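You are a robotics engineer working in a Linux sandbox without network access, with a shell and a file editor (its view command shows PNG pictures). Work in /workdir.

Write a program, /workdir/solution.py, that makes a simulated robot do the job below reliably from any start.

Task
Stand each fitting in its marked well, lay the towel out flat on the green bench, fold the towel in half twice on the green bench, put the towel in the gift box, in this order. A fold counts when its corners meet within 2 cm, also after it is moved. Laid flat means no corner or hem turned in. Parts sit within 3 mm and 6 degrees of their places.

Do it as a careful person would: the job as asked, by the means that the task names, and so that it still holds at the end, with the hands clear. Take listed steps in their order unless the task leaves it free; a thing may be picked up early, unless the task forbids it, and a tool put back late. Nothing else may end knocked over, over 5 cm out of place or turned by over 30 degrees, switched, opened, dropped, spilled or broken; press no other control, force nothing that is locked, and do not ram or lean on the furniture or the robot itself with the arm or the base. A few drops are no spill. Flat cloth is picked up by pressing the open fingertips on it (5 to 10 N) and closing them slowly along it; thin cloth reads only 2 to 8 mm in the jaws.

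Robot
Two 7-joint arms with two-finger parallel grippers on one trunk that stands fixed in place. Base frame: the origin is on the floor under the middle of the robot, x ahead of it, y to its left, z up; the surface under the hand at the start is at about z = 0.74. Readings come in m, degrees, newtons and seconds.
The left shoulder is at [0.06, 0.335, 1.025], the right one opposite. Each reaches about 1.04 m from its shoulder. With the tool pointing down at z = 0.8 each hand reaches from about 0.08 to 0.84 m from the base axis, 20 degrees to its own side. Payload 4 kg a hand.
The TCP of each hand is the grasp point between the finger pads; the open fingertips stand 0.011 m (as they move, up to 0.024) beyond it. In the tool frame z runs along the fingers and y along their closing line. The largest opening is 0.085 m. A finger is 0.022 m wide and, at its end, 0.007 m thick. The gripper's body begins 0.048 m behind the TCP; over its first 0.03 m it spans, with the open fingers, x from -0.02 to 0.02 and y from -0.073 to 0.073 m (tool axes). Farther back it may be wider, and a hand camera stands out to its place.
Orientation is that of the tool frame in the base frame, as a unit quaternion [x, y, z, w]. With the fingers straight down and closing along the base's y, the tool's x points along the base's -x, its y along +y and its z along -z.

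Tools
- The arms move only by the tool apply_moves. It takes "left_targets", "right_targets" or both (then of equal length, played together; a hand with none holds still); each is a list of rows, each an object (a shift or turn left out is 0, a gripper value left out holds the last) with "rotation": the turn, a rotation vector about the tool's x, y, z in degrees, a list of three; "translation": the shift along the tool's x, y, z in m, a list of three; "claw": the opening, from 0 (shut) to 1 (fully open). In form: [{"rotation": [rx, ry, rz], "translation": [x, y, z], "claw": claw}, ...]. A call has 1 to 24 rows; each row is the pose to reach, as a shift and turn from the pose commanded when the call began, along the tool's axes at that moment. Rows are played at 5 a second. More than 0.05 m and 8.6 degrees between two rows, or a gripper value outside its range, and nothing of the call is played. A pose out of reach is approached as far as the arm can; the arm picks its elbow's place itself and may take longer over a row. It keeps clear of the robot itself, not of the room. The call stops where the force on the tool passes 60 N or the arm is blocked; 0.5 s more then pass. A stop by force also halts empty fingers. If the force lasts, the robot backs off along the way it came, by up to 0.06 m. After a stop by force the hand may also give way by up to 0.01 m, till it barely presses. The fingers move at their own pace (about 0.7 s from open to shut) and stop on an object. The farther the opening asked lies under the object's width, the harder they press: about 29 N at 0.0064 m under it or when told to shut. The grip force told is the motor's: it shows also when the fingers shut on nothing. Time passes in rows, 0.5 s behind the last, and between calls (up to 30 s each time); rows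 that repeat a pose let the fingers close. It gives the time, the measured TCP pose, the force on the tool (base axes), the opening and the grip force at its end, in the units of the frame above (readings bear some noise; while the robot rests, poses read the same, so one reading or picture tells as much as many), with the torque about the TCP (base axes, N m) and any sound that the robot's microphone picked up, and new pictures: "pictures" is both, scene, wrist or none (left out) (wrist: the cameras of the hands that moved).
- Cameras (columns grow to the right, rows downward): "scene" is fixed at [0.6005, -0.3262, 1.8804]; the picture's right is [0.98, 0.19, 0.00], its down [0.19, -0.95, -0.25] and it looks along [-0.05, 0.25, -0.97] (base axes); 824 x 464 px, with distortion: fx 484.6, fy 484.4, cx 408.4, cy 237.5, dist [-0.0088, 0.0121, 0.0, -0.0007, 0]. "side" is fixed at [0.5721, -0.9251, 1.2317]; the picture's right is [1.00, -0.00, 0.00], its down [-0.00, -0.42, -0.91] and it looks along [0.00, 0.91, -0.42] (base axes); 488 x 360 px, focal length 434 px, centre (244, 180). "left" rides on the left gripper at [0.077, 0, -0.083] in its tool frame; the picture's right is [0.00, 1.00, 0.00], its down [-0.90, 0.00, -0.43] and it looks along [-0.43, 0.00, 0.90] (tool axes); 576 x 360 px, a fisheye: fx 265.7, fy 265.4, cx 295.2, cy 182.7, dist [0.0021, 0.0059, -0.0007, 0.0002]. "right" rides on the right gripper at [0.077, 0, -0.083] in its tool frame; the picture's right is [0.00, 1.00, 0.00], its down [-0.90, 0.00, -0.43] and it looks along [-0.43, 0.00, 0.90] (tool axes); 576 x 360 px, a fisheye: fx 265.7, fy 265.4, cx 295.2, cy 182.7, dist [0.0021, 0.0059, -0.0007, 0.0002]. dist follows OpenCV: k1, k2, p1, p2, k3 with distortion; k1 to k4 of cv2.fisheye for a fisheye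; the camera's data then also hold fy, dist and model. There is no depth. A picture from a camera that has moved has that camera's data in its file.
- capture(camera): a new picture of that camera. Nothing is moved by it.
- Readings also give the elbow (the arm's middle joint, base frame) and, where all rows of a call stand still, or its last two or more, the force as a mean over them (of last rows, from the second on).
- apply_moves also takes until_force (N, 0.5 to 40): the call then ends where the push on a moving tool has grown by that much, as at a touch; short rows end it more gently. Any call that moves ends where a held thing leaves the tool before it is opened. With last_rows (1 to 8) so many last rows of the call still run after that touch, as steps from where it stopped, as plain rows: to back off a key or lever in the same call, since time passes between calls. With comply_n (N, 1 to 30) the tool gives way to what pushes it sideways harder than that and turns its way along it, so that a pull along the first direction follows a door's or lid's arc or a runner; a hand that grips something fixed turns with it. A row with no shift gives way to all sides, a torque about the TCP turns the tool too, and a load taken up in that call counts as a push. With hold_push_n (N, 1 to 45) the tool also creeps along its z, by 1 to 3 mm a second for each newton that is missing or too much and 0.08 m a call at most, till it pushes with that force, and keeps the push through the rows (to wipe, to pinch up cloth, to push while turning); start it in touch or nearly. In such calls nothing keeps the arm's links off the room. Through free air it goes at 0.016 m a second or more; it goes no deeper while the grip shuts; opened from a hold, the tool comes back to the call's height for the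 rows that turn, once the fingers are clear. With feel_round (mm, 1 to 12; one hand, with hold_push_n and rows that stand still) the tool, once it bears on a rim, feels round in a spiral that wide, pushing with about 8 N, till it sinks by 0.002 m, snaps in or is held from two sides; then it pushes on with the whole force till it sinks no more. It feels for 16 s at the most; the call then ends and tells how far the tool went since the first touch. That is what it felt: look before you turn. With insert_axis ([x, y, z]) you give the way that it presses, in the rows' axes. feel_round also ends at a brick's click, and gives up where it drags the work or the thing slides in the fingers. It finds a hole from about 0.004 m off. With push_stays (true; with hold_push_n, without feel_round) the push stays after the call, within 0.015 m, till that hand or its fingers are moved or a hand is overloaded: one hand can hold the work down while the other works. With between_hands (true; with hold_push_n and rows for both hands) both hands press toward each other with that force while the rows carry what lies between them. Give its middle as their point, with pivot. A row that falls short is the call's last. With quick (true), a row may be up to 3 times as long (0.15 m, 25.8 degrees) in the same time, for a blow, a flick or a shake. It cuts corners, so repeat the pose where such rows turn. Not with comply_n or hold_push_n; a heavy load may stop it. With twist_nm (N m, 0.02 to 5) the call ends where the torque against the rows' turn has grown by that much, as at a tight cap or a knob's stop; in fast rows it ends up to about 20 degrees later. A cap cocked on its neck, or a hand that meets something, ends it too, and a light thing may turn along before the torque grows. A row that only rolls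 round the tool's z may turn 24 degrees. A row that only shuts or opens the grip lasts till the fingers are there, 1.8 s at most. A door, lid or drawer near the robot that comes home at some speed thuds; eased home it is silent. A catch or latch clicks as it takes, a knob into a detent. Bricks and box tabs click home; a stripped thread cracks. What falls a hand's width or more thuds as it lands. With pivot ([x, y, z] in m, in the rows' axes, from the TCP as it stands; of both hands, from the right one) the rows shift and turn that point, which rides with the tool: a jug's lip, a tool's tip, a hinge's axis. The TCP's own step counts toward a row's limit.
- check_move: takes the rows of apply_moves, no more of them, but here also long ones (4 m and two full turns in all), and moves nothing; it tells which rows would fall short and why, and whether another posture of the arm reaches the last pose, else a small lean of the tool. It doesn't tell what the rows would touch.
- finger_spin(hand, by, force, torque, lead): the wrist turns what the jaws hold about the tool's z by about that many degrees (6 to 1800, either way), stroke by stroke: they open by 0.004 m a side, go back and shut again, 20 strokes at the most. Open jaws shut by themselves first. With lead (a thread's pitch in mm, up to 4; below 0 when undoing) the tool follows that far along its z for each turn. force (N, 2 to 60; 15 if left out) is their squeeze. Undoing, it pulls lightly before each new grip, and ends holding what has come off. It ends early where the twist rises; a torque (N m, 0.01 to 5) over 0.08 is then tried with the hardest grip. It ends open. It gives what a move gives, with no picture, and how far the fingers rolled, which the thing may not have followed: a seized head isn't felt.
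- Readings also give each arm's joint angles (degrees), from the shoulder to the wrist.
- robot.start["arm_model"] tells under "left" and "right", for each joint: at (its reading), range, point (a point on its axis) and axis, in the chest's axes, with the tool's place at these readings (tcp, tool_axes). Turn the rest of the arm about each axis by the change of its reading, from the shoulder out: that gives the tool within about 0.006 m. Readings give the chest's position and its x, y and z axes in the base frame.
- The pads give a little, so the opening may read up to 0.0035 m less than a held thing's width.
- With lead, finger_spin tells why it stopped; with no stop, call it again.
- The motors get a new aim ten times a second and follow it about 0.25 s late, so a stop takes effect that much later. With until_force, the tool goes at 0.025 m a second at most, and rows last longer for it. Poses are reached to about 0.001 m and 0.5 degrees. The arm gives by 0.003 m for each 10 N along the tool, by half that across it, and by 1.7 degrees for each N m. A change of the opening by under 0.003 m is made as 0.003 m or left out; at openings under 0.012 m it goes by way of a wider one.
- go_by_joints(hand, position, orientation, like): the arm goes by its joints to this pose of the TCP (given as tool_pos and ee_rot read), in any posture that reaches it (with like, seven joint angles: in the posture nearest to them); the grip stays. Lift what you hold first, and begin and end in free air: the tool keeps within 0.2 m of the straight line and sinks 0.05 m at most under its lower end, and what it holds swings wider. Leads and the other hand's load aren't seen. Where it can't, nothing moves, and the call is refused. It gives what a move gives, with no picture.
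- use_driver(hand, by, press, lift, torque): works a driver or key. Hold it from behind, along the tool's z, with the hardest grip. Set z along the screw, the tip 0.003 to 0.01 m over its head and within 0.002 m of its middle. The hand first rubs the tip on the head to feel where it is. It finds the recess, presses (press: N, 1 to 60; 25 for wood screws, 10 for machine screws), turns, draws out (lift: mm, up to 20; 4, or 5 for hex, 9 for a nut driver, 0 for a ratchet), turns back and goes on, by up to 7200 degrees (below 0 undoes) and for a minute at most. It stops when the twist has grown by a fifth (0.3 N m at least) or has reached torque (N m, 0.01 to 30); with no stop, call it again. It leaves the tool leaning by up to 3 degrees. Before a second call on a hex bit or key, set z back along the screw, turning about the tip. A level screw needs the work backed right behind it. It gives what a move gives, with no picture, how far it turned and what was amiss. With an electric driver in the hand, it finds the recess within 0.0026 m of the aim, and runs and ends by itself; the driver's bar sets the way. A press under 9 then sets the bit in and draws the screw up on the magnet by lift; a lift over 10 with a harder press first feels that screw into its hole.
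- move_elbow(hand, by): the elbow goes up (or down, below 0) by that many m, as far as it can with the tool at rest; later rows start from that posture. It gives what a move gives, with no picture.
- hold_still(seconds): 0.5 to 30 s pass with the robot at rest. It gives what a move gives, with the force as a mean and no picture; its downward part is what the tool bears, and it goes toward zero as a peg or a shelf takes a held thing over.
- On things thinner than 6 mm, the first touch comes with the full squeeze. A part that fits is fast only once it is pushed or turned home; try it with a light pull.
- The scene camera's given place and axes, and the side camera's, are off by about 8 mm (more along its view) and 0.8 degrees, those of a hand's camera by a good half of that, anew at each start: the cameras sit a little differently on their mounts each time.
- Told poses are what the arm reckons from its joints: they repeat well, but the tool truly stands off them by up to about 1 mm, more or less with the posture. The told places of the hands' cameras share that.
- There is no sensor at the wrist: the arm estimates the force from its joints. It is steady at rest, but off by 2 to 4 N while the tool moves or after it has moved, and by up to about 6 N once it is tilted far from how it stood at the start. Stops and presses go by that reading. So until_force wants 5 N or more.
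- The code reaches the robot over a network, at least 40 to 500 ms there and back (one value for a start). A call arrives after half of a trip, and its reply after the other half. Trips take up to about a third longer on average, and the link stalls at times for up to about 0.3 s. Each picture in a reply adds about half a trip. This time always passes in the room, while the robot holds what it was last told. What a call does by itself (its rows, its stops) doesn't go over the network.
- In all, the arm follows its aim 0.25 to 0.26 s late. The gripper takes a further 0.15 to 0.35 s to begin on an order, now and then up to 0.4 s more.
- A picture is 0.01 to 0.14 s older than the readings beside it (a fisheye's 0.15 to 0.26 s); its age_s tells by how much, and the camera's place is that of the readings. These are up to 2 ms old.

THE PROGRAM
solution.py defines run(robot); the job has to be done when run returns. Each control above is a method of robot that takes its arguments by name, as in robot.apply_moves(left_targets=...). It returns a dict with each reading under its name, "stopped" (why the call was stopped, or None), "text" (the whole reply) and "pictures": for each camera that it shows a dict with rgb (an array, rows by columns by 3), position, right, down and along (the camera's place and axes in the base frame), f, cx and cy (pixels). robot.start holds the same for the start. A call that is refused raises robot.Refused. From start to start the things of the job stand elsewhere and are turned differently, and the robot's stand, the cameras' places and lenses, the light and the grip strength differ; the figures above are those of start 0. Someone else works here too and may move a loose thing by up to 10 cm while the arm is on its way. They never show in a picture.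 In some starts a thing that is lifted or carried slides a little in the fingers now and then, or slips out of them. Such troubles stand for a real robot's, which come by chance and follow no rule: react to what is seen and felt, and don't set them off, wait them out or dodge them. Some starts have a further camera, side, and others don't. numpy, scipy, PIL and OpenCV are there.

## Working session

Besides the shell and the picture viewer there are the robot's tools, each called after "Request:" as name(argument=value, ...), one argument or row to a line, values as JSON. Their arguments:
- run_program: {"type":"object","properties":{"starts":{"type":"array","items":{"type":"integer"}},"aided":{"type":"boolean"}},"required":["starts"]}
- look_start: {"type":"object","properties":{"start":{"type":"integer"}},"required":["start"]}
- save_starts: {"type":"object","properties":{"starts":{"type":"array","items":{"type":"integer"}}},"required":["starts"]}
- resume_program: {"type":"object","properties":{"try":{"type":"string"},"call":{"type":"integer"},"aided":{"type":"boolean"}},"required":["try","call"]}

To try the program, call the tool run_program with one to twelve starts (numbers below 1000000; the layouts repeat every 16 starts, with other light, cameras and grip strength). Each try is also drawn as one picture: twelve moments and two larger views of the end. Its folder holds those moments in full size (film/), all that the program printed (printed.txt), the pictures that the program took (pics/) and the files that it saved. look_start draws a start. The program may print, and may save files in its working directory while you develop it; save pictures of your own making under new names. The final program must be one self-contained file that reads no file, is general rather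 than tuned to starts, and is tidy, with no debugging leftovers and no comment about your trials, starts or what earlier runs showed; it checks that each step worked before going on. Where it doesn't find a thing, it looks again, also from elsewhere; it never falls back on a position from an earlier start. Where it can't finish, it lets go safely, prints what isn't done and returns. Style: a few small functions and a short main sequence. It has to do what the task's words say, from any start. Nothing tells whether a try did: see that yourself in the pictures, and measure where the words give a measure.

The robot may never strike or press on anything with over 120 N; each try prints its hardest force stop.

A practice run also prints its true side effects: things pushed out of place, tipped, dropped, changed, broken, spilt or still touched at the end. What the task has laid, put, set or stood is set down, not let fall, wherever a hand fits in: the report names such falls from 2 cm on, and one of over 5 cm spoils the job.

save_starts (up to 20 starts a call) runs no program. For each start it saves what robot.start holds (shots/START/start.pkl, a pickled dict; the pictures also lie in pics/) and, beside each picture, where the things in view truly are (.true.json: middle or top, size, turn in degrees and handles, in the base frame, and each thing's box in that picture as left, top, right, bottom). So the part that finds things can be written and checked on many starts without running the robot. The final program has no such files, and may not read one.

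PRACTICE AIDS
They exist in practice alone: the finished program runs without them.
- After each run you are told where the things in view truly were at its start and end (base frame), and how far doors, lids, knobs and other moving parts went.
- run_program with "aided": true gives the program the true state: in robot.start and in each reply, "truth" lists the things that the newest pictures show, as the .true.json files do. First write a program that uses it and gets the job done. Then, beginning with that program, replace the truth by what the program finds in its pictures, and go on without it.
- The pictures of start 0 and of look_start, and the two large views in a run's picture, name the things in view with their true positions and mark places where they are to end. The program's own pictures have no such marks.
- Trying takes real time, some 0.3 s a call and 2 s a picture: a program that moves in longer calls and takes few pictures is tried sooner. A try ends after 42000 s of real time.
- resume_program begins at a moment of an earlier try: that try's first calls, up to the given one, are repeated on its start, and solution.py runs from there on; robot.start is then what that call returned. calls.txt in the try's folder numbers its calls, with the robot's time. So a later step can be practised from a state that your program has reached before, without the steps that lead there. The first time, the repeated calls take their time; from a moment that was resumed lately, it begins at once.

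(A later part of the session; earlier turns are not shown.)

```bash
cd /workdir; cat dev/p4_see.py dev/p5_hold.py
```

```text
# ---------------------------------------------------------------- seeing the towel

CLOTH_Z = BENCH_Z + 0.004
Corner = collections.namedtuple("Corner", "point edges angle clean")


class Outline:
    """The towel's outline, seen from above in one or more pictures."""

    def __init__(self, views, bench):
        self.grid = Grid(bench[0] - 0.02, bench[1], 0.0015)
        self.views = views
        cloth, bare, seen = np.zeros((3, *self.grid.xy.shape[:2]), bool)
        for view in views:
            greenness, warmth, light = view.tints(self.grid.xy, CLOTH_Z)
            sees = view.sees(self.grid.xy, CLOTH_Z)
            seen |= sees
            cloth |= sees & (warmth > 0.7)
            bare |= sees & (warmth < 0.3) & (greenness > -0.08) & (light > -0.9)
        self.mask = ndimage.binary_fill_holes(largest(ndimage.binary_opening(cloth & ~bare, iterations=2)))
        self.area = self.mask.sum() * self.grid.cell ** 2
        self.line = self.trace() if self.area > 0.002 else np.zeros((0, 2))
        self.hidden = self.at(ndimage.binary_dilation(~seen, iterations=5), self.line)
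        self.middle = self.grid.xy[self.mask].sum(0) / max(self.mask.sum(), 1)

    def trace(self):
        """Points round the outline, 2 mm apart and anticlockwise."""
        ring = max(cv2.findContours(self.mask.astype(np.uint8), cv2.RETR_EXTERNAL, cv2.CHAIN_APPROX_NONE)[0], key=len)
        ring = ndimage.gaussian_filter1d(self.grid.place(ring[:, 0, ::-1]), 1.5, axis=0, mode="wrap")
        way = np.r_[0, np.cumsum(norm(np.diff(ring, axis=0)))]
        return np.stack([np.interp(np.arange(0, way[-1], 0.002), way, side) for side in ring.T], -1)

    def at(self, raster, xy):
        return ndimage.map_coordinates(raster, np.moveaxis(xy - self.grid.low, -1, 0) / self.grid.cell, order=0)

    def corners(self):
        """The outline's tips; a clean one is square and has straight edges."""
        ahead, behind = (np.roll(self.line, shift, 0) - self.line for shift in (-14, 14))
        angles = np.degrees(np.arctan2(cross(ahead, behind), (ahead * behind).sum(1))) % 360
        found = []
        for index in np.flatnonzero((angles < 135) & (angles == ndimage.minimum_filter1d(angles, 25, mode="wrap"))):
            sides = [self.line[(index + way * np.arange(4, 26)) % len(self.line)] for way in (1, -1)]
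            edges = np.array([unit(side[11:].mean(0) - side[:11].mean(0)) for side in sides])
            angle = wrap(bearing(edges[1]) - bearing(edges[0]))
            wavy = max(np.std(cross(side, edge)) for side, edge in zip(sides, edges))
            point, clean = self.line[index], abs(angle - 90) < 17 and wavy < 0.0015
            if clean:
                middles = [side.mean(0) for side in sides]
                point = middles[0] + edges[0] * cross(middles[1] - middles[0], edges[1]) / cross(*edges)
                clean = norm(point - self.line[index]) < 0.008
            if not self.hidden[index]:
                found.append(Corner(point if clean else self.line[index], edges, angle, clean))
        return found

    def hem(self, start, end):
        """The share of the way between two places along which the outline's border or a hem on the cloth shows."""
        way = unit(end - start)
        places = start + np.arange(0.05, norm(end - start) - 0.05, 0.002)[:, None, None] * way \
            + np.arange(-0.036, 0.036, 0.001)[:, None] * along(bearing(way) + 90)
        cloth = self.at(self.mask, places)
        shows = ndimage.morphological_gradient(np.float32(cloth), (1, 5))
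        for view in self.views:
            light = np.log(view.colours(places, CLOTH_Z + 0.003)[..., :2].sum(-1) + 16)
            detail = np.abs(ndimage.gaussian_filter(light, (2, 1.2), order=(0, 2))) * view.sees(places, CLOTH_Z)
            shows = np.maximum(shows, np.clip(detail / (3 * np.median(detail[cloth]) + 0.003) - 0.5, 0, 1) * cloth)
        offsets = np.abs(np.linspace(-1, 1, shows.shape[1]))
        best = -100.0 * (offsets > 0.6)
        for row in shows:
            best = row + np.maximum(best, ndimage.maximum_filter1d(best, 3) - 0.2)
        return best[offsets < 0.6].max() / len(shows)

    def rectangle(self):
        """The middle, the unit axes (short side, long side) and the size of the rectangle that fits best."""
        turn = cv2.minAreaRect((self.line * 1000).astype(np.float32))[2]
        axes = along(np.array([turn, turn + 90]))
        axes = axes[np.argsort(np.ptp(self.line @ axes.T, axis=0))]
        own = self.line @ axes.T
        share = np.abs(own - (own.min(0) + own.max(0)) / 2) / np.ptp(own, axis=0)
        sides = np.array([[np.median(own[(share.argmax(1) == k) & (sign * (own[:, k] - own[:, k].mean()) > 0), k])
                           for k in (0, 1)] for sign in (-1, 1)])
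        return sides.mean(0) @ axes, axes, sides[1] - sides[0]

    def end(self, side):
        """The middle of the rectangle's left or right short side, and the way out of it."""
        centre, (across, length), _ = self.rectangle()
        outward = length * np.sign(length[1]) * side
        aside, out = (self.line - centre) @ across, (self.line - centre) @ outward
        reach = np.median(out[(out > 0) & (np.abs(aside) < 0.03)])
        flanks = [np.median(aside[(np.abs(out - reach + 0.03) < 0.018) & (sign * aside > 0)]) for sign in (1, -1)]
        return centre + np.mean(flanks) * across + reach * outward, outward


def hanging_tips(view, under):
    """Rays (origin, point) to the low tips of the towel that hangs over a place."""
    grid = Grid((-0.2, BENCH_Z + 0.05), (0.2, 1.3), 0.0015)
    xy, z = under + grid.xy[..., :1] * along(bearing(under - view.position[:2]) + 90), grid.xy[..., 1]
    cloth = largest(ndimage.binary_opening(view.sees(xy, z) & (view.tints(xy, z)[1] > 0.42)))
    if cloth.any(0).sum() < 25:
        return []
    hem = np.where(cloth.any(1), cloth.argmax(1), len(z[0]))
    lows, count = ndimage.label((hem <= ndimage.minimum_filter1d(hem, 31) + 1) & (hem < hem.min() + 40))
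    columns = [int(np.flatnonzero(lows == label).mean()) for label in range(1, count + 1)]
    return [(view.position, np.r_[xy[column, 0], z[0, hem[column]]]) for column in columns]


def meeting(rays):
    """The place nearest to some rays (origin, point), and by how much it misses them."""
    across = [np.eye(3) - np.outer(unit(point - origin), unit(point - origin)) for origin, point in rays]
    place = np.linalg.solve(sum(across), sum(plane @ origin for plane, (origin, _) in zip(across, rays)))
    return place, max(norm(plane @ (place - origin)) for plane, (origin, _) in zip(across, rays))


# ---------------------------------------------------------------- handling the towel

TOWEL = np.array([0.27, 0.4])
HANG_Z = 1.39
SKIM = np.array([(1.45, 1.1), (1.0, 0.94), (0.6, 0.74), (0.28, 0.42), (0.08, 0.14), (0, 0)])
DRAG = np.array([(1.45, 1.05), (1.2, 0.8), (0.8, 0.55), (0.4, 0.32), (0.1, 0.12), (0, 0)])
HIGH = np.array([(1.0, 2.2), (1.0, 1.0), (0, 0)])
OVER_RIM = np.array([(1.35, 1.27), (0.81, 0.84), (0.16, 0.24), (0, 0)])


def holds(rig, hands):
    return all(0.0012 < rig.width(hand) < 0.04 for hand in hands)


def reaching(arm, xy, z, heading, tilt=0.0):
    """A pose for the fingertips at a place, the fingers leaning outward as much as the arm needs."""
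    outward, scored = along(arm.azimuth(xy) - heading), []
    for lean in (0, 10, -10, 20, -20, 30, 40, 50, 60, 70):
        pose = pose_at(xy, z, heading, tilt + lean * outward[0], lean * outward[1])
        scored.append((min(arm.slack(arm.posture(pose), NOTHING), 0.06) - abs(lean) * 5e-4, pose))
    return max(scored, key=lambda entry: entry[0])[1]


def scan(rig, hand, site, centre, distance=0.42):
    """The towel's outline, from two pictures round a place and more of what these don't show."""
    outline = Outline([rig.look_at(hand, centre + (shift, 0), distance) for shift in (0.0, -0.3 * distance)], site.bench)
    for turn in (0, 30):
        if outline.hidden.any():
            spot = np.minimum(outline.line[outline.hidden][0], site.bench[1] - 0.12)
            outline = Outline([*outline.views, rig.look_at(hand, spot, 0.35, turn)], site.bench)
    return outline


def pinch_pose(arm, xy, closing, heading=None, onward=np.zeros(6)):
    """A pose with both fingertips on the bench that closes along a direction and leaves room for a move onward."""
    wanted = arm.azimuth(xy) if heading is None else heading
    nearest = wanted + wrap(bearing(closing) + 90 - wanted, 180)
    headings = [nearest, nearest - np.sign(nearest - wanted) * 180][:1 + (heading is None)]
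    poses = (pose_at(xy, BENCH_Z, turn, tilt) for turn in headings for tilt in (0, 10, -10, 20, -20, 30, -30))
    slack, way = arm.first_fit(([shifted(pose, z=0.11), pose, pose + onward] for pose in poses), 0.03)
    if slack < 0:
        raise Mishap("the towel is out of reach")
    return way[1]


def pinch(rig, grasps, opening, force=7, step=0.0):
    """Presses the open fingertips down and closes them along the cloth; a grasp is a hand's pose and its drift meanwhile.

    At the edge of a stack the hand leans, so that the finger behind slides a step lower, on the bench.
    """
    def stance(hand, tip, share=0.0, up=0.0):
        pose, drift = grasps[hand]
        lean = np.sign(drift @ along(pose[3] + 90)) * step / max(opening * (1 - share) + 0.007, 0.042)
        return pose_at(tip[:2] + share * drift, tip[2] + up, *pose[3:5], np.degrees(lean))

    for hand, (pose, _) in grasps.items():
        aim = pose[:3] + axes_of(pose)[:, 2] * FINGERTIP
        rig.travel(hand, stance(hand, aim, up=0.11), [stance(hand, aim)], opening)
        rig.move({hand: stance(hand, aim, up=0.035)}, opening, step=0.025, rest=1)
        rig.move({hand: stance(hand, aim, up=-0.012)}, step=0.005, until_force=6)
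    shares = np.r_[0, 0, np.linspace(0, 1, 9)]
    rig.move({hand: [stance(hand, rig.tip(hand), share) for share in shares] for hand in grasps},
             opening * (1 - np.r_[shares[1:], 1]), hold_push_n=force)
    if max(rig.width(hand) for hand in grasps) > 0.03:
        rig.stay(grasps, 0.0, hold_push_n=force)
    rig.move({hand: pose_at(rig.tip(hand), rig.tip(hand)[2] + 0.008, *pose[3:5]) for hand, (pose, _) in grasps.items()})
    if not holds(rig, grasps):
        raise Mishap("the pinch took no cloth")


def carry(rig, ways, step=0.04, rest=0):
    rig.make_room(ways)
    if rig.move(ways, step=step, rest=rest, ease=True) or not holds(rig, ways):
        raise Mishap("the towel left a hand")


def release(rig, hands, opening=0.04):
    rig.stay(hands, opening)
    rig.lift(hands, 0.09)


def unpinch(rig, hand, opening, drift, force=6):
    """Sets a pleat down and spreads it out again with the fingertips."""
    rig.move({hand: shifted(rig.pose(hand), z=-0.03)}, step=0.004, until_force=5)
    touch = rig.pose(hand)
    shares = np.linspace(0, 1, 9)[1:]
    rig.move({hand: [shifted(touch, share * np.array(drift)) for share in np.r_[0, shares]]},
             np.r_[0.006 + (opening - 0.006) * shares, opening], hold_push_n=force)
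    rig.lift([hand], 0.06)


def hang(rig, site, hand):
    """Lifts the towel with one hand till it hangs free."""
    arm, tip = rig.arms[hand], rig.tip(hand)
    start = np.r_[np.minimum(tip[:2], arm.walls - 0.19), max(tip[2], 1.05), rig.pose(hand)[3]]
    end = np.r_[site.hanging, HANG_Z, arm.azimuth(site.hanging)]
    stations = np.linspace(start, end, 4) if tip[2] < 1.05 else [end]
    carry(rig, {hand: [reaching(arm, station[:2], *station[2:]) for station in stations]})


def facing(arm, place, back=0.0, aside=0.0, tilt=75):
    """A pose with the fingers nearly level, for taking cloth that hangs at a place."""
    heading = arm.azimuth(place) + (45 if arm.side < 0 else -33)
    xy = place[:2] - back * along(heading) - aside * arm.side * along(heading + 90)
    return pose_at(xy, place[2], heading, tilt, point=(0, 0, 0.008))


def find_lowest(rig, hand, guess):
    """The lowest tip of the hanging towel from two sides, or None."""
    rays, under = [], rig.tip(OTHER[hand])[:2]
    for aside, up in ((-0.045, 0.0), (0.045, 0.03)):
        rig.move({hand: facing(rig.arms[hand], guess + (0, 0, up), 0.12, aside)})
        rays.append(hanging_tips(rig.look(hand), guess[:2]))
    met = [meeting(pair) for pair in itertools.product(*rays)]
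    met = [(place[2] + 5 * miss, place) for place, miss in met if miss < 0.008 and norm(place[:2] - under) < 0.16]
    return min(met, key=lambda entry: entry[0])[1] if met else None


def take_lowest(rig, hand):
    """Takes the lowest tip of the towel that hangs from the other hand; gives the span between the hands."""
    arm, upper = rig.arms[hand], OTHER[hand]
    guess = np.r_[rig.tip(upper)[:2], 1.0]
    rig.travel(hand, facing(arm, guess, 0.12, -0.045), grip=OPEN)
    for attempt in range(6):
        tip = find_lowest(rig, hand, guess)
        if tip is None or tip[2] > 1.08:
            if rig.tip(upper)[2] > 1.2:
                carry(rig, {upper: shifted(rig.pose(upper), z=-0.08)})
            continue
        settled, guess = norm(tip - guess) < 0.02 or attempt > 3, np.r_[tip[:2], max(tip[2], 0.88)]
        if settled:
            rig.move({hand: [facing(arm, guess + (0, 0, 0.022), back) for back in (0.07, 0)]}, step=0.02, rest=1)
            rig.stay([hand], 0.0)
            if holds(rig, [hand]):
                return norm(rig.tip(upper) - rig.tip(hand))
            rig.move({hand: facing(arm, guess, 0.12)}, OPEN)
    raise Mishap("the hanging corner wasn't caught")


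def half_level(rig, lower, span):
    """Where the fingertips go to turn the cloth between an upper and a lower hand half way to level."""
    middle, slope = (rig.tip("left") + rig.tip("right")) / 2, 35 if lower == "right" else -35
    return {hand: middle + arm.side * span / 2 * np.r_[0, along(slope)] for hand, arm in rig.arms.items()}


def hand_over(rig, site, lower, span):
    """Brings both hands to one height, and lets the towel hang from the one that was the lower."""
    upper, places = OTHER[lower], half_level(rig, lower, 0.9 * span)
    level = {hand: np.r_[site.hanging + (0, arm.side * min(0.4 * span, 0.1)), 1.27] for hand, arm in rig.arms.items()}
    carry(rig, {hand: [facing(arm, place[hand], tilt=65) for place in (places, level)] for hand, arm in rig.arms.items()})
    rig.stay([upper], OPEN)
    retreat = {upper: [facing(rig.arms[upper], level[upper] - (0, 0, down), 0.1) for down in (0.03, 0.15)]}
    rig.make_room(retreat)
    rig.move(retreat)
    hang(rig, site, lower)


def lay(rig, ends, way, drop, headings, tilt=0.0, low=0.012, path=SKIM):
    """Lifts the towel till it hangs by a drop, and draws it out one way as the hands come down to their ends."""
    top = BENCH_Z + max(drop + 0.05, drop * path[0, 1])

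    def poses(hand):
        arm, here, heading = rig.arms[hand], rig.tip(hand), rig.pose(hand)[3]
        start = ends[hand] - drop * path[0, 0] * way
        shift = start - here[:2]
        middle = here[:2] + shift / 2
        if len(ends) > 1:
            apart = here[:2] - rig.tip(OTHER[hand])[:2] + ends[hand] - ends[OTHER[hand]]
            middle += unit(apart) * (norm(ends["left"] - ends["right"]) / 2 - norm(apart) / 4)
        there = [(np.minimum(here[:2], arm.walls - 0.14), top, heading)] if min(rig.tip(held)[2] for held in ends) < 0.85 else []
        there += [(middle, (max(here[2], top) + top) / 2, (heading + headings[hand]) / 2), (start, top, headings[hand])]
        down = [(ends[hand] - drop * short * way, BENCH_Z + max(drop * up, low), headings[hand]) for short, up in path]
        return [[reaching(arm, *station, tilt) for station in leg] for leg in (there, down)]

    ways = {hand: poses(hand) for hand in ends}
    carry(rig, {hand: ways[hand][0] for hand in ends}, rest=2)
    carry(rig, {hand: ways[hand][1] for hand in ends}, step=0.03)


def lay_between(rig, end, way, drop, span=None, headings=None, line=90, **options):
    """Lays the towel toward a bearing with both hands, the line from right to left turned to another."""
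    apart = (rig.tip("left") - rig.tip("right"))[:2]
    half = (span or norm(apart)) / 2 * along(line)
    headings = {**{hand: rig.pose(hand)[3] + wrap(line - bearing(apart)) for hand in HANDS}, **(headings or {})}
    lay(rig, {"left": end + half, "right": end - half}, along(way), drop, headings, **options)
```

```bash
cd /workdir; cat dev/shim.py dev/e13.py; cat /tmp/k6.py; cat /tmp/k1.py; cat dev/ed.py
```

```text
# ---- development shim
import time, pickle, os, sys, builtins
np.set_printoptions(precision=4, suppress=True, linewidth=200)
LOG = open('log.txt', 'w')
def print(*a): builtins.print(*a, file=LOG, flush=True)
class Spy:
    def __init__(s, robot): s.r = robot; s.start = robot.start; s.Refused = robot.Refused; s.n = 0; s.log = []; s.truth = robot.start.get('truth'); s.lastT = None
    def __getattr__(s, name):
        f = getattr(s.r, name)
        def call(**kw):
            t = time.time(); s.n += 1
            try: L = f(**kw)
            except s.Refused as e: print(s.n, name, 'REFUSED', e); raise
            fr = sys._getframe(1); who = []
            while fr and fr.f_code.co_name != 'run': who.append(fr.f_code.co_name); fr = fr.f_back
            who = [w for w in who if w not in ('move', 'stay', '_w', '<lambda>')][:2]
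            o = []
            for h in HANDS:
                if h + '_targets' in kw or kw.get('hand') == h:
                    a = Rotation.from_matrix(Rotation.from_quat(L[h + '_ee_rot']).as_matrix() * [1, -1, -1]).as_euler('ZYX', degrees=True) * [1, -1, 1]
                    o.append('%s %.4f %.4f %.4f h%.0f t%.0f r%.0f w%.1f F%.0f,%.0f,%.0f' % (h[0].upper(), *L[h + '_tool_pos'], *a, L[h + '_width'] * 1000, *L[h + '_ft_force']))
            print(s.n, '%.0fs(%.0f)' % (L.get('clock', 0), time.time() - t), '<'.join(who), *o, '!' + L['stopped'][15:75] if L['stopped'] else '', 'PIC' if L.get('pictures') else '')
            if 'feel_round' in kw: print('   ', L['text'].splitlines()[-2:])
            for c, p in (L.get('pictures') or {}).items():
                os.makedirs('v', exist_ok=True); cv2.imwrite('v/%03d_%s.png' % (s.n, c), p['rgb'][..., ::-1])
                import json; json.dump({k: np.array(v).tolist() for k, v in p.items() if k != 'rgb'}, open('v/%03d_%s.json' % (s.n, c), 'w'))
            if L.get('truth'):
                s.truth = L['truth'] + [x for x in s.truth or [] if x['name'] not in [y['name'] for y in L['truth']]]
                for x in L['truth']:
                    if x['name'] == 'towel' and x['own_corners'] != s.lastT: s.lastT = x['own_corners']; print('      T', str(x['own_corners']).replace('0.', '.').replace(', ', ' '), x['lies_open'], x['top_z'])
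            if name != 'capture': s.log.append((s.n, {k: v for k, v in L.items() if k not in ('pictures', 'text')}))
            return L
        return call
def save_state(rig, name, **kw):
    pickle.dump(dict(arms={h: a.__dict__ for h, a in rig.arms.items()}, fix=rig.camera_fix, heading=dict(rig.heading), call=rig.robot.n, reply={k: v for k, v in rig.reply.items() if k != 'pictures'}, **kw), open(name + '.pkl', 'wb'))
    print('STATE', name, rig.robot.n)
def resume(robot):
    import glob
    spy = Spy(robot); best = None
    r = robot.hold_still(seconds=0.5)
    for f in glob.glob('/workdir/runs/*/*.pkl'):
        if f.endswith('log.pkl'): continue
        s = pickle.load(open(f, 'rb'))
        if 'arms' not in s or 'box' not in s: continue
        d = abs(s['reply']['clock'] - r['clock']) / 100 + sum(np.abs(np.array(s['reply'][h + '_joint angles']) - r[h + '_joint angles']).sum() for h in HANDS)
        if best is None or d < best[0]: best = d, f, s
    d, f, s = best; print('RESUME', f, d, r['clock'], s['reply']['clock'])
    rig = Rig.__new__(Rig); rig.robot = spy; rig.arms = {}
    for h in HANDS: rig.arms[h] = Arm.__new__(Arm); rig.arms[h].__dict__.update(s['arms'][h])
    rig.heading, rig.camera_fix = s['heading'], s['fix']; spy.n = s['call'] + 1; rig.note(r)
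    return spy, rig, s['bench'], s['box'], os.path.basename(f)[:-4]
def snap(rig):
    for cam in ('scene', 'side'):
        try: rig.robot.capture(camera=cam)
        except rig.robot.Refused: pass
def show(rig, o):
    if o.area < .005: print('OUTLINE none'); return
    c, ax, size = o.rectangle()
    print('OUTLINE area %.3f' % (o.area / .108), 'c', c, 'ang %.0f' % wrap(bearing(ax[0]), 180), 'size', size, [(c.point.round(3).tolist(), round(c.angle), int(c.clean)) for c in o.corners()])

def wrap_fn(name, before=None, after=None):
    f = globals()[name]
    def _w(*a, **k):
        if before: before(*a, **k)
        r = f(*a, **k)
        if after: after(r, *a, **k)
        return r
    globals()[name] = _w
def _mis(s, *a): Exception.__init__(s, *a); print('MISHAP', *a)
Mishap.__init__ = _mis
def _scene(rig):
    if rig.robot.truth is not None: rig.robot.capture(camera='scene')
def _st(name): return lambda rig, site, *a: (_scene(rig), save_state(rig, name, bench=site.bench, box=site.box))
def _cut(rig, site, o, *a):
    if rig.reply['clock'] > CUT: raise Failed('cut')
wrap_fn('scan', after=lambda o, rig, *a: (show(rig, o), _scene(rig)))
wrap_fn('take_lowest', after=lambda r, rig, h: print('SPAN', r - .005, 'w %.1f' % (rig.width(h) * 1000)))
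wrap_fn('spread_heap', before=_cut)
wrap_fn('spread_by_edge', before=lambda rig, site, o, c: (_cut(rig, site, o), print('EDGE', cross(c['left'].point - c['right'].point, o.middle - c['right'].point) > 0, norm(c['left'].point - c['right'].point))))
wrap_fn('pinch_tip', before=lambda rig, h, o, t: print('TIP', t))
wrap_fn('pinch_corner', before=lambda rig, h, c, t: print('CORNER', h, c))
wrap_fn('lay', after=lambda r, rig, *a, **k: snap(rig))
wrap_fn('recover', before=lambda rig, site: snap(rig))
wrap_fn('stand_fittings', after=lambda r, rig, site: _st('fit')(rig, site))
wrap_fn('fold_lengthwise', before=_st('flat')); wrap_fn('fold_across', before=_st('fold1')); wrap_fn('box_towel', before=_st('fold2'))
wrap_fn('square_up', before=lambda rig, *a: (_scene(rig), print('LAID')))
wrap_fn('fold_and_box', after=lambda r, rig, *a: (snap(rig), print('RESULT', r)))
wrap_fn('find_fittings', after=lambda r, v, s, kind: print('KNOWN', kind, r))
wrap_fn('head_of', after=lambda r, v, kind, g: print('HEAD', kind, r))
wrap_fn('follow_box', after=lambda r, rig, site, n: print('BOX', site.box))
_run = run
def run(robot):
    spy = Spy(robot)
    try: _run(spy)
    finally: pickle.dump(spy.log, open('log.pkl', 'wb'))
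CUT = 1100
exec(open('/tmp/k1.py').read())
def tips_of(view, corner, inward, z, dbg=None):
    own = Grid((-0.03, -0.03), (0.1, 0.1), 0.001)
    _, warmth, light = view.tints(corner + own.xy @ inward, z)
    cloth = largest(warmth > 0.7)
    nearest = ndimage.distance_transform_edt(~ndimage.binary_erosion(cloth, iterations=ER), return_indices=True)[1]
    light = light[tuple(nearest)] + BORDER * cloth
    score = 0
    for turn in (np.asarray, np.transpose):
        steps = np.tanh(ndimage.gaussian_filter(turn(light), (1.2, 2), order=(1, 0)) / SAT)
        score += turn(np.max([np.mean([np.roll(steps, (-round(slope * k), -k), (0, 1)) for k in range(3, LEN)], 0)
                              for slope in np.linspace(-0.24, 0.24, 9)], 0))
    near = (own.xy < 0.05).all(-1) & ndimage.binary_dilation(cloth, iterations=3)
    tips = [own.xy[near][score[near].argmax()]] + [own.xy[cloth][(own.xy[cloth] @ along(a)).argmin()] for a in (22, 68)]
    if dbg is not None: dbg.update(own=own, light=light, score=score)
    return np.array(tips)
ER,BORDER,SAT,LEN=3,.03,.012,40
for a in sys.argv:
    if '=' in a: exec(a)
ims=[]; errs=[]
for d,st,S in cases([a for a in sys.argv[2:] if '=' not in a]):
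  for stage in sys.argv[1].split(','):
    c,fs=st[stage]; vs=views(fs,S); o=Outline(vs,S['bench']); cen,ax,size=o.rectangle()
    for cc in ([c] if stage!='fold1' else [c[:2],c[[3,2]]]):
        m=cc[:,:2].mean(0); inward=ax*np.sign(ax@(cen-m))[:,None]; corner=cen-(size/2)@inward
        v=min(vs,key=lambda v:norm(v.position[:2]-m)); z=cc[:,2].mean(); dbg={}
        tips=tips_of(v,corner,inward,z,dbg); own=dbg['own']
        tr=(v.ground(v.pixels(cc[:,:2],cc[:,2]),z)-corner)@inward.T
        est=spread(tips); tru=spread(tr); errs.append((norm(tips[0]-tr[-1])*1e3,est-tru))
        print(d[-11:],stage,'true %2.0f seen %2.0f est %2.0f terr %2.0f'%(spread(cc),tru,est,errs[-1][0]))
        im=np.clip(v.colours(corner+own.xy@inward,z),0,255).astype(np.uint8)[:100,:100,::-1]; L=dbg['light'][:100,:100]
        g=np.clip(128+(L-np.median(L[50:,50:]))*700,0,255).astype(np.uint8); im=cv2.resize(np.dstack([g]*3)//2+im//2,None,fx=3,fy=3,interpolation=cv2.INTER_CUBIC)
        px=lambda p:tuple((((p-own.low)/own.cell+.5)*3).astype(int)[::-1].tolist())
        for q,col in zip(tr,((255,0,0),(0,160,0),(0,0,255),(0,0,0))[4-len(tr):]): cv2.circle(im,px(q),2,col,-1)
        for q,r in zip(tips,(7,4,4)): cv2.circle(im,px(q),r,(255,255,255),1)
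        cv2.putText(im,'%s %.0f est %.0f'%(d[-2:],tru,est),(5,15),0,.5,(255,255,255)); ims.append(im)
errs=np.array(errs); print('terr med %.1f >5: %d/%d; spread err mean %.1f sd %.1f'%(np.median(errs[:,0]),(errs[:,0]>5).sum(),len(errs),errs[:,1].mean(),errs[:,1].std()))
while len(ims)%6: ims.append(ims[0]*0)
cv2.imwrite('/tmp/a.png',np.vstack([np.hstack(ims[i:i+6]) for i in range(0,len(ims),6)]))
exec(open('/workdir/dev/off.py').read())
import re
def T(l): return np.array([float(x) for x in re.findall(r'-?\d*\.\d+|-?\d+\.',l.split(']]')[0])]).reshape(4,3)
def cases(dirs):
    for d in dirs:
        last=None; st={}; pics=[]; recent=[]
        for l in open(d+'/log.txt'):
            if l.startswith('      T'): last=T(l)
            m=re.match(r'(\d+) .* look<look_at (.)',l)
            if m: pics.append('%s/v/%03d_%s.png'%(d,int(m[1]),{'L':'left','R':'right'}[m[2]]))
            if l.startswith('BOX') or 'park' in l: pics=[]
            if l.startswith('OUTLINE'): recent=pics; pics=[]
            k=l.split()[1] if l.startswith('STATE') else 'laid' if l.startswith('LAID') else 'end' if l.startswith('RESULT') else None
            if k:
                if k=='flat':
                    st={}; f=last; near=np.argsort(f[:,0])[:2]; far=np.argsort(f[:,0])[2:]
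                    two,three=near[np.argsort(f[near,1])]; b,t=far[np.argsort(f[far,1])]; order=[b,two,three,t]
                if k!='fit': st[k]=(last[order],recent)
                if k=='end' and 'fold2' in st:
                    S=pickle.load(open(d+'/flat.pkl','rb')); yield d,dict(st),S
def views(fs,S): return [load(f,S['fix']['left' if 'left' in f else 'right']) for f in fs]
def spread(c): return 1e3*np.linalg.norm(c[:,None,:2]-c[:,:2],axis=-1).max()
def sub(f,a,b):
    f='/workdir/dev/'+f; s=open(f).read(); assert a in s,(f,a); open(f,'w').write(s.replace(a,b))
def cut(f,a,b,new):
    f='/workdir/dev/'+f; s=open(f).read(); i=s.index(a); j=s.index(b,i) if b else len(s); open(f,'w').write(s[:i]+new+s[j:])
```

```bash
cd /workdir; cat dev/p2_box.py dev/p3_fit.py
```

```text
# ---------------------------------------------------------------- bench and box

WELL_X = np.array([-0.093, -0.033, 0.027, 0.085])
WELL_Y = -0.094
WELL_RADII = np.array([0.0198, 0.0228, 0.0183, 0.0183])
WELL_KINDS = ("plug", "strainer", "hook", "hook")
FLOOR_Z, INSERT_Z, RIM_Z = BENCH_Z + 0.004, BENCH_Z + 0.014, BENCH_Z + 0.035
BOX_HALF = np.array([0.125, 0.131])
COMPARTMENT, COMPARTMENT_HALF = np.array([0.0, 0.0375]), np.array([0.121, 0.0895])
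PATTERN_HALF = np.array([0.118, 0.124])
MOUNT_PLAY = np.repeat([0.005, 0.008], 3)


def on_box(box, xy):
    """Places given in the frame of a box (x, y, yaw), in the base frame."""
    return box[:2] + np.asarray(xy) @ along(np.array([box[2], box[2] + 90]))


def from_box(box, xy):
    return (xy - box[:2]) @ along(np.array([box[2], box[2] + 90])).T


def in_box(box, xy, margin=0.0):
    return (np.abs(from_box(box, xy)) < BOX_HALF + margin).all(-1)


def in_compartment(box, xy, margin=0.0):
    return (np.abs(from_box(box, xy) - COMPARTMENT) < COMPARTMENT_HALF + margin).all(-1)


def wells_of(box):
    return on_box(box, np.c_[WELL_X, np.full(4, WELL_Y)])


def find_bench(views):
    """The low and high corner of the green top."""
    grid = Grid((0.05, -0.7), (1.15, 0.8), 0.004)
    seen = np.array([view.sees(grid.xy, BENCH_Z) for view in views])
    green = np.array([view.tints(grid.xy, BENCH_Z)[0] > -0.05 for view in views])
    top = largest(ndimage.binary_opening((green & seen).sum(0) > seen.sum(0) * 0.5, iterations=2))
    if top.sum() * grid.cell ** 2 < 0.2:
        raise Failed("the green bench isn't in sight")
    spans = []
    for other in (1, 0):
        across = seen.any(0) & (top.sum(1 - other, keepdims=True) * grid.cell > 0.2)
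        spans.append(np.flatnonzero(top.sum(other) > 0.4 * across.sum(other) + 5)[[0, -1]])
    return grid.place(np.transpose(spans))


def box_pattern(cell, filled):
    """How the box looks from above: a light floor beside a dark insert with labels and wells, some filled."""
    x, y = np.moveaxis(Grid(-PATTERN_HALF, PATTERN_HALF + 0.001, cell).xy, -1, 0)
    pattern = (y > -0.059).astype(np.float32)
    for index, (well_x, radius) in enumerate(zip(WELL_X, WELL_RADII)):
        pattern[np.hypot(x - well_x, y - WELL_Y) < radius - 0.001] = 0.15 if index < filled else 0.8
        pattern[(np.abs(x - well_x - radius - 0.007) < 0.004) & (np.abs(y - WELL_Y) < 0.02)] = 0.4
    return pattern - cv2.GaussianBlur(pattern, (0, 0), 8)


def find_box(view, near, within=0.13, filled=0):
    """The box (x, y, yaw) near a guess of it, or None."""
    own = Grid(-BOX_HALF - within, BOX_HALF + within, 0.002)
    pattern, best = box_pattern(own.cell, filled), (0.38, None)
    for yaw in near[2] + np.arange(-18, 19, 3):
        frame = np.r_[near[:2], yaw]
        places = on_box(frame, own.xy)
        light = np.log(view.colours(places, INSERT_Z)[..., 0] + 10)
        seen = view.sees(places, INSERT_Z).astype(np.float32)
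        level = cv2.GaussianBlur(light * seen, (0, 0), 8) / (cv2.GaussianBlur(seen, (0, 0), 8) + 1e-3)
        detail = (light - level) * seen
        energy = cv2.matchTemplate(detail ** 2, np.ones_like(pattern), cv2.TM_CCORR)
        match = cv2.matchTemplate(detail, pattern, cv2.TM_CCORR) / np.sqrt((energy + 30) * (pattern ** 2).sum())
        if match.max() > best[0]:
            corner = own.place(np.unravel_index(match.argmax(), match.shape))
            best = match.max(), np.r_[on_box(frame, corner + PATTERN_HALF), yaw]
    return best[1]


def well_rim(view, centre, index):
    """Pixels round the light floor that shows in a well."""
    pixels = edge_ring(view, centre, WELL_RADII[index], FLOOR_Z + 0.005, lambda rgb: rgb[..., 0], 0.008, 0.005)
    return pixels[view.sees(view.ground(pixels, INSERT_Z), INSERT_Z)]


def rim_misfit(view, pixels, centre, index):
    return np.maximum(*[norm(view.ground(pixels, z) - centre) for z in (FLOOR_Z, INSERT_Z)]) - WELL_RADII[index]


def fit_mounts(views, box):
    """The corrections of both cameras' places, and the box, that suit the wells in some pictures; or None."""
    def parts(guess):
        fixes = dict(zip(HANDS, guess[:12].reshape(2, 6)))
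        centres = wells_of(guess[12:15]) + guess[15:].reshape(-1, 1, 2)
        return fixes, [view.corrected(fixes[view.hand]) for view in views], centres

    def errors(guess):
        return np.concatenate([rim_misfit(view, rim[index], centre[index], index)
                               for view, centre, rim in zip(*parts(guess)[1:], rims) for index in range(4)])

    def misfit(guess):
        return np.r_[0.5 * np.tanh(errors(guess) / 0.0006), guess[:12] / np.tile(MOUNT_PLAY, 2), guess[15:] / 0.0007]

    guess, seen = np.r_[np.zeros(12), box, np.zeros(2 * len(views))], [find_box(view, box, 0.03) for view in views]
    if any(found is None for found in seen):
        return None
    sightings = zip(views, map(wells_of, seen))
    for _ in range(3):
        rims = [[well_rim(view, centre[index], index) for index in range(4)] for view, centre in sightings]
        guess = least_squares(misfit, guess, x_scale="jac").x
        sightings = zip(*parts(guess)[1:])
    return (parts(guess)[0], guess[12:15]) if np.percentile(np.abs(errors(guess)), 75) < 0.001 else None


def calibrate(rig, box):
    """Corrects both hand cameras by looking at the wells from several sides; gives the box, or None."""
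    views = []
    for hand, turns in (("left", (45, -45)), ("right", (-80, 0, 80))):
        rig.park(OTHER[hand])
        views += [rig.look_at(hand, wells_of(box).mean(0), 0.22, turn) for turn in turns]
    rig.camera_fix, box = fit_mounts(views, box) or (rig.camera_fix, None)
    return box


class Site:
    """The bench, the box, and the places where the towel is worked."""

    def __init__(self, bench, box):
        self.bench, self.box = bench, box

    @property
    def middle(self):
        return np.array([max(self.bench[0, 0] + 0.18, 0.49), min(self.box[1] + 0.385, self.bench[1, 1] - 0.26)])

    @property
    def hanging(self):
        return np.array([min(self.bench[1, 0] - 0.18, 0.66), self.middle[1] - 0.24])


def survey(rig):
    """Finds the bench and the box and calibrates the cameras."""
    rig.move({"left": pose_at((0.5, 0.22), 1.05, 0, 25), "right": pose_at((0.5, -0.18), 1.05, 0, 25)}, OPEN)
    views = [rig.look(hand) for hand in HANDS]
    bench = find_bench(views)
    rig.keep_within(bench[1] - 0.02)
    for share in ((0.25, 0.25), (0.3, 0.45), (0.6, 0.3), (0.25, 0.25)):
        spot = bench[0] + share * (bench[1] - bench[0])
        views.append(rig.look_at("right", spot, 0.4))
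        box = find_box(views[-1], np.r_[spot, 0], 0.2)
        if box is not None:
            box = calibrate(rig, box)
        if box is not None:
            bench = find_bench([view.corrected(rig.camera_fix[view.hand]) for view in views])
            rig.keep_within(bench[1] - 0.009)
            return Site(bench, box)
    raise Failed("the gift box isn't found")


def follow_box(rig, site, filled):
    """Looks whether the box has been moved, and notes its new place."""
    rig.park("left")
    for turn in (0, -50, 50):
        box = find_box(rig.look_at("right", site.box[:2], 0.36, turn), site.box, filled=filled)
        if box is not None:
            if norm(box[:2] - site.box[:2]) > 0.005 or abs(box[2] - site.box[2]) > 4:
                site.box = box
            return
    raise Failed("the gift box isn't found again")


# ---------------------------------------------------------------- fittings

Shape = collections.namedtuple("Shape", "foot_radius foot_height grip_height dip profile")
SHAPES = {
    "plug": Shape(0.019, 0.012, 0.028, 28, ((0, 19), (12, 19), (13, 5), (27, 5), (28, 8), (34, 8))),
    "strainer": Shape(0.022, 0.010, 0.029, 34, ((0, 22), (10, 22), (11, 5), (29, 5), (30, 7), (36, 7))),
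    "hook": Shape(0.0175, 0.005, 0.032, 12, ((0, 17.5), (2, 17.5), (13, 7), (28, 7), (29, 11), (38, 11)))}
PAD = (0, 0, 0.017)
CARRY = 0.046
LOOKOUTS = (("right", (0.72, 0.25)), ("right", (0.45, 0.1)), ("left", (0.6, 0.6)), ("right", (0.8, 0.1)), ("left", (0.3, 0.6)))


def find_fittings(view, site, kind):
    """The rough places of loose things on the bench that may be a fitting of some kind, the likeliest first."""
    grid, z = Grid(site.bench[0] + 0.012, site.bench[1] - 0.012, 0.0015), BENCH_Z + 0.012
    greenness, warmth, light = view.tints(grid.xy, z)
    unseen = ndimage.binary_dilation(~view.sees(grid.xy, z), iterations=2)
    blocked = in_box(site.box, grid.xy, 0.003) | ndimage.binary_dilation(warmth > 0.6, iterations=4)
    blocked |= in_box(site.box, view.position[:2] + (grid.xy - view.position[:2])
                      * (view.position[2] - RIM_Z) / (view.position[2] - z), 0.003)
    teal = (greenness > 0.12) & (warmth < -0.2)
    odd = ndimage.binary_closing(((greenness < -0.06) | teal | (light < -1.0)) & ~blocked, iterations=2)
    odd |= ndimage.binary_fill_holes(odd & ~unseen)
    found = []
    for thinnest, smallest in ((4, 0.0004), (2, 0.00012)):
        labels, count = ndimage.label(ndimage.binary_opening(odd, iterations=thinnest))
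        for blob in (labels == label for label in range(1, count + 1)):
            place = grid.xy[blob].mean(0)
            known = any(norm(place - other) < 0.03 for *_, other in found)
            if smallest < blob.sum() * grid.cell ** 2 < 0.004 and not unseen[blob].any() and not known:
                darkest, dark, brightest = np.percentile(light[blob], [10, 30, 95])
                if teal[blob].mean() > 0.08:
                    found.append((0, True, (place + grid.xy[blob & teal].mean(0)) / 2))
                elif darkest < -0.15 and brightest > darkest + 0.2 and np.median(greenness[blob]) < -0.05:
                    found.append((dark - thinnest, False, place))
    return [place for _, hook, place in sorted(found, key=lambda entry: entry[0]) if hook == (kind == "hook")]


def centre_of(view, kind, guess):
    """The exact middle of a fitting's round foot in a picture from above, or None."""
    z, radius = BENCH_Z + SHAPES[kind].foot_height, SHAPES[kind].foot_radius

    def unlike_bench(rgb):
        shade = np.log(rgb + 8) - np.log(rgb[:, -8:].mean(1, keepdims=True) + 8)
        return np.tanh(2 * np.abs(shade.mean(-1)) + 6 * norm(shade - shade.mean(-1, keepdims=True)))

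    for span in (0.009, 0.005, 0.003):
        edge = view.ground(edge_ring(view, guess, radius, z, unlike_bench, span, span + 0.002), z)
        if len(edge) < 20:
            return None
        fit = least_squares(lambda c: norm(edge - c[:2]) - c[2], np.r_[guess, radius], loss="cauchy", f_scale=0.0005)
        guess = fit.x[:2]
    return guess if abs(fit.x[2] - radius) < 0.0015 and np.median(np.abs(fit.fun)) < 0.0007 else None


def edges_of(view, kind, head, way, z):
    """The edges that a fitting shows, in mm round its head; if it is tipped, that points toward a bearing."""
    heights, radii = np.transpose(SHAPES[kind].profile) / 1000
    level, steep = along(-90 if way is None else SHAPES[kind].dip)
    axis, side = np.r_[level * along(way or 0), -steep], np.r_[along((way or 0) + 90), 0]
    steps = np.linspace(0, heights[-1], 60)[:, None, None]
    points = (steps - heights[-1] + 0.004) * axis \
        + np.interp(steps, heights, radii) * (along(np.arange(0, 360, 15)) @ [side, np.cross(axis, side)])
    pixels = view.pixels(head + points[..., :2], BENCH_Z + points[..., 2] - points[..., 2].min())
    rings = (view.ground(pixels, z) - head) * 1000 + 50
    whole, upper_end = np.zeros((2, 101, 101), np.uint8)
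    for picture, parts in ((whole, rings), (upper_end, rings[-1:] if way is None else rings[:1])):
        for part in parts:
            cv2.fillConvexPoly(picture, np.int32(part[:, ::-1] * 16), 1, shift=4)
    return np.maximum(*(ndimage.gaussian_gradient_magnitude(np.float32(picture), 1) for picture in (whole, 0.6 * upper_end)))


def head_of(view, kind, guess):
    """The place of a fitting's head, and its bearing from the foot if it is tipped."""
    grid, z, fits = Grid(guess - 0.08, guess + 0.08, 0.001), BENCH_Z + 0.013, []
    slopes = [ndimage.gaussian_gradient_magnitude(tint, 0.6) for tint in view.tints(grid.xy, z)]
    edges = np.tanh(np.average(slopes, 0, (8, 1, 1)) / 0.012).astype(np.float32)
    for name, way in itertools.product(("plug", "strainer") if kind == "plug" else (kind,), (None, *range(0, 360, 6))):
        near = guess if way is None else guess + 0.012 * along(way)
        match = cv2.matchTemplate(edges, edges_of(view, name, near, way, z), cv2.TM_CCOEFF_NORMED)
        fits.append((match.max(), name, grid.place(np.unravel_index(match.argmax(), match.shape)) + 0.05, way))
    score, name, head, way = max(fits, key=lambda fit: fit[0])
    if score < 0.33 or name != kind:
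        raise Mishap(f"that isn't the {kind}")
    return head, way


def holding(kind, xy, foot_z, heading, tilt):
    """The pose in which the pads hold a fitting by its head."""
    return pose_at(xy, foot_z + SHAPES[kind].grip_height, heading, tilt, point=PAD)


def grip_head(rig, hand, pose):
    """Comes down round a fitting's head and closes on it; tells whether it is held."""
    rig.move({hand: shifted(pose, z=0.03)}, 0.042, rest=1)
    if rig.move({hand: pose}, step=0.005, until_force=8):
        return False
    rig.move({hand: pose})
    rig.stay([hand], [0.03, 0.02, 0.0], rows=3)
    return 0.007 < rig.width(hand) < 0.026


def draw_into_reach(rig, hand, place):
    """Draws a tipped fitting over the bench toward the middle of the arm's reach, turning it a little."""
    arm = rig.arms[hand]
    azimuth = arm.azimuth(place)
    shift = 0.06 * np.sign(0.55 - norm(place - arm.points[1, :2])) * along(azimuth)
    above, down, drawn = arm.first_fit(
        [pose_at(place + share * shift, BENCH_Z + up, azimuth + 30 * share, tilt, point=PAD)
         for share, up in ((0, 0.11), (0, 0.012), (1, 0.016))] for tilt in (10, 20, 0, 30, 40))[1]
    rig.travel(hand, above, [down, drawn], 0.075)
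    rig.move({hand: shifted(down, z=0.035)}, 0.075)
    if not rig.move({hand: down}, step=0.005, until_force=8):
        rig.stay([hand], [0.055, 0.035, 0.015], rows=4)
        rig.move({hand: drawn}, step=0.005, until_force=10)
    rig.stay([hand], 0.075)
    rig.lift([hand], 0.07)


def set_upright(rig, hand, kind, head, way):
    """Takes a tipped fitting by its head and tilts the hand till the foot is down."""
    arm = rig.arms[hand]
    azimuth = arm.azimuth(head)
    slack, (above, down, *swing, standing) = arm.first_fit(
        [*(pose_at(head, BENCH_Z + up, azimuth + heading, tilt, point=PAD)
           for up, heading in ((0.1, turn), (0.007 - 0.00018 * tilt, turn), (0.04, turn), (0.045, end))),
         *(holding(kind, head, BENCH_Z + up, azimuth + end, min(tilt + 80, 65)) for up in (0.018, 0.002))]
        for tilt in (-25, -12, 0) for turn in wrap(way - azimuth + np.array([0, 12, -12]))
        for end in np.sign(turn) * np.array([40, 0]))
    if slack < 0.005:
        draw_into_reach(rig, hand, head - 0.01 * along(way))
        return
    rig.travel(hand, above, [down, *swing, standing], OPEN)
    if grip_head(rig, hand, down) and not rig.move({hand: swing}, step=0.015):
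        rig.move({hand: standing}, step=0.003, until_force=6)
    rig.stay([hand], [0.03, 0.045], rows=2)
    lifted = shifted(rig.pose(hand), z=0.08)
    rig.move({hand: [lifted, np.r_[lifted[:4], 10, 0]]}, step=0.025)


def round_box(box, place, well):
    """The stations of a way to a well that keeps a carried fitting over the bench, beside the box."""
    (x, y), (far, side) = from_box(box, place), BOX_HALF + 0.05
    corners = [(far, side)] * int(y > BOX_HALF[1] and x < far) + [(far, -side)] * int(y > -BOX_HALF[1])
    return on_box(box, corners + [(from_box(box, well)[0] - 0.02, -side)])


def plan_carry(rig, site, kind, place, well):
    """A hand and its poses: looking at the fitting, gripping, carrying, before the well, over it, in it."""
    def ways(arm):
        for swing in (0, -30, 30, -60, 60, -90, 90, -120, 120, -150, 150, 180, -180):
            for tilt in (25, 35, 15, 45):
                first, second = arm.azimuth(place), arm.azimuth(well) + swing
                stations = [place, *round_box(site.box, place, well), well - 0.05 * along(second), well]
                headings = [*np.linspace(first, second, len(stations) - 2), second, second]
                yield [pose_at(place, BENCH_Z + 0.18, first, tilt, point=CAMERA),
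                       holding(kind, place, BENCH_Z, first, tilt),
                       *(holding(kind, xy, BENCH_Z + CARRY, heading, tilt) for xy, heading in zip(stations, headings)),
                       holding(kind, well, FLOOR_Z, second, tilt)]

    plans = []
    for hand in ("right", "left"):
        rig.park(OTHER[hand])
        plans.append((*rig.arms[hand].first_fit(ways(rig.arms[hand])), hand))
        if plans[-1][0] >= 0.006:
            break
    slack, poses, hand = max(plans, key=lambda plan: plan[0])
    if slack < 0:
        raise Mishap(f"the {kind} is out of reach")
    return hand, poses


def pick_fitting(rig, site, kind, place, well):
    """Follows a fitting if it was moved, rights it if it tipped, and lifts it; gives the hand and its poses."""
    for _ in range(8):
        hand, poses = plan_carry(rig, site, kind, place, well)
        rig.park(OTHER[hand])
        rig.travel(hand, poses[0], poses[1:], OPEN)
        view = rig.look(hand)
        near = [xy for xy in find_fittings(view, site, kind) if norm(xy - place) < 0.15]
        if not near:
            break
        place = min(near, key=lambda xy: norm(xy - place))
        if norm(place - view.position[:2]) > 0.02:
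            continue
        centre = centre_of(view, kind, place)
        head, way = head_of(view, kind, place) if centre is None else (centre, None)
        if way is not None:
            set_upright(rig, hand, kind, head, way)
            continue
        poses[1:3] = [holding(kind, head, BENCH_Z + up, *poses[1][3:5]) for up in (0, CARRY)]
        if grip_head(rig, hand, poses[1]) and not rig.move({hand: poses[2]}, step=0.015):
            return hand, poses[1:]
        let_go(rig, hand)
    raise Mishap(f"the {kind} wasn't picked up")


def let_go(rig, hand):
    rig.stay([hand], min(max(rig.width(hand) + 0.009, 0.02), OPEN))
    rig.lift([hand], 0.06)


def well_centre(view, box, index):
    """The middle of a well in a picture from above, or None."""
    centre = wells_of(box)[index]
    for _ in range(2):
        rim = well_rim(view, centre, index)
        if len(rim) < 20:
            return None
        fit = least_squares(lambda c: rim_misfit(view, rim, c, index), centre, loss="cauchy", f_scale=0.0004)
        centre = fit.x
    return centre if np.median(np.abs(fit.fun)) < 0.0006 else None


def seat_fitting(rig, hand, seated):
    """Lowers a held fitting into its well; tells whether it went all the way down."""
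    rig.move({hand: shifted(seated, z=0.013)}, step=0.015)
    rig.move({hand: shifted(seated, z=0.012)})
    rig.move({hand: shifted(seated, z=-0.002)}, step=0.002, until_force=6)
    return rig.pose(hand)[2] < seated[2] + 0.004 and rig.width(hand) > 0.007


def stand_fitting(rig, site, index, place):
    """Takes the fitting at a place to a well, or back to where it stood if it won't go in."""
    kind, well = WELL_KINDS[index], wells_of(site.box)[index]
    hand, (gripped, *route, over, seated) = pick_fitting(rig, site, kind, place, well)
    if not rig.move({hand: route}, step=0.03):
        centre = well_centre(rig.look(hand), site.box, index)
        if centre is not None and not rig.move({hand: shifted(over, centre - well)}, step=0.02):
            if seat_fitting(rig, hand, shifted(seated, centre - well)):
                let_go(rig, hand)
                return
    if rig.width(hand) > 0.007:
        rig.lift([hand], over[2] - rig.pose(hand)[2])
        if not rig.move({hand: [*route[::-1], shifted(gripped, z=0.012)]}, step=0.025):
            rig.move({hand: shifted(gripped, z=-0.002)}, step=0.002, until_force=6)
    let_go(rig, hand)
    follow_box(rig, site, index)
    raise Mishap(f"the {kind} didn't get into its well")


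def stand_fittings(rig, site):
    for index, kind in enumerate(WELL_KINDS):
        tried = 0
        for hand, share in LOOKOUTS * 4:
            try:
                rig.park(OTHER[hand])
                places = find_fittings(rig.look_at(hand, site.bench[0] + share * np.ptp(site.bench, axis=0), 0.36), site, kind)
                if places:
                    stand_fitting(rig, site, index, places[tried % len(places)])
                    break
            except Mishap:
                tried += 1
        else:
            raise Failed(f"the {kind} isn't in its well")
```

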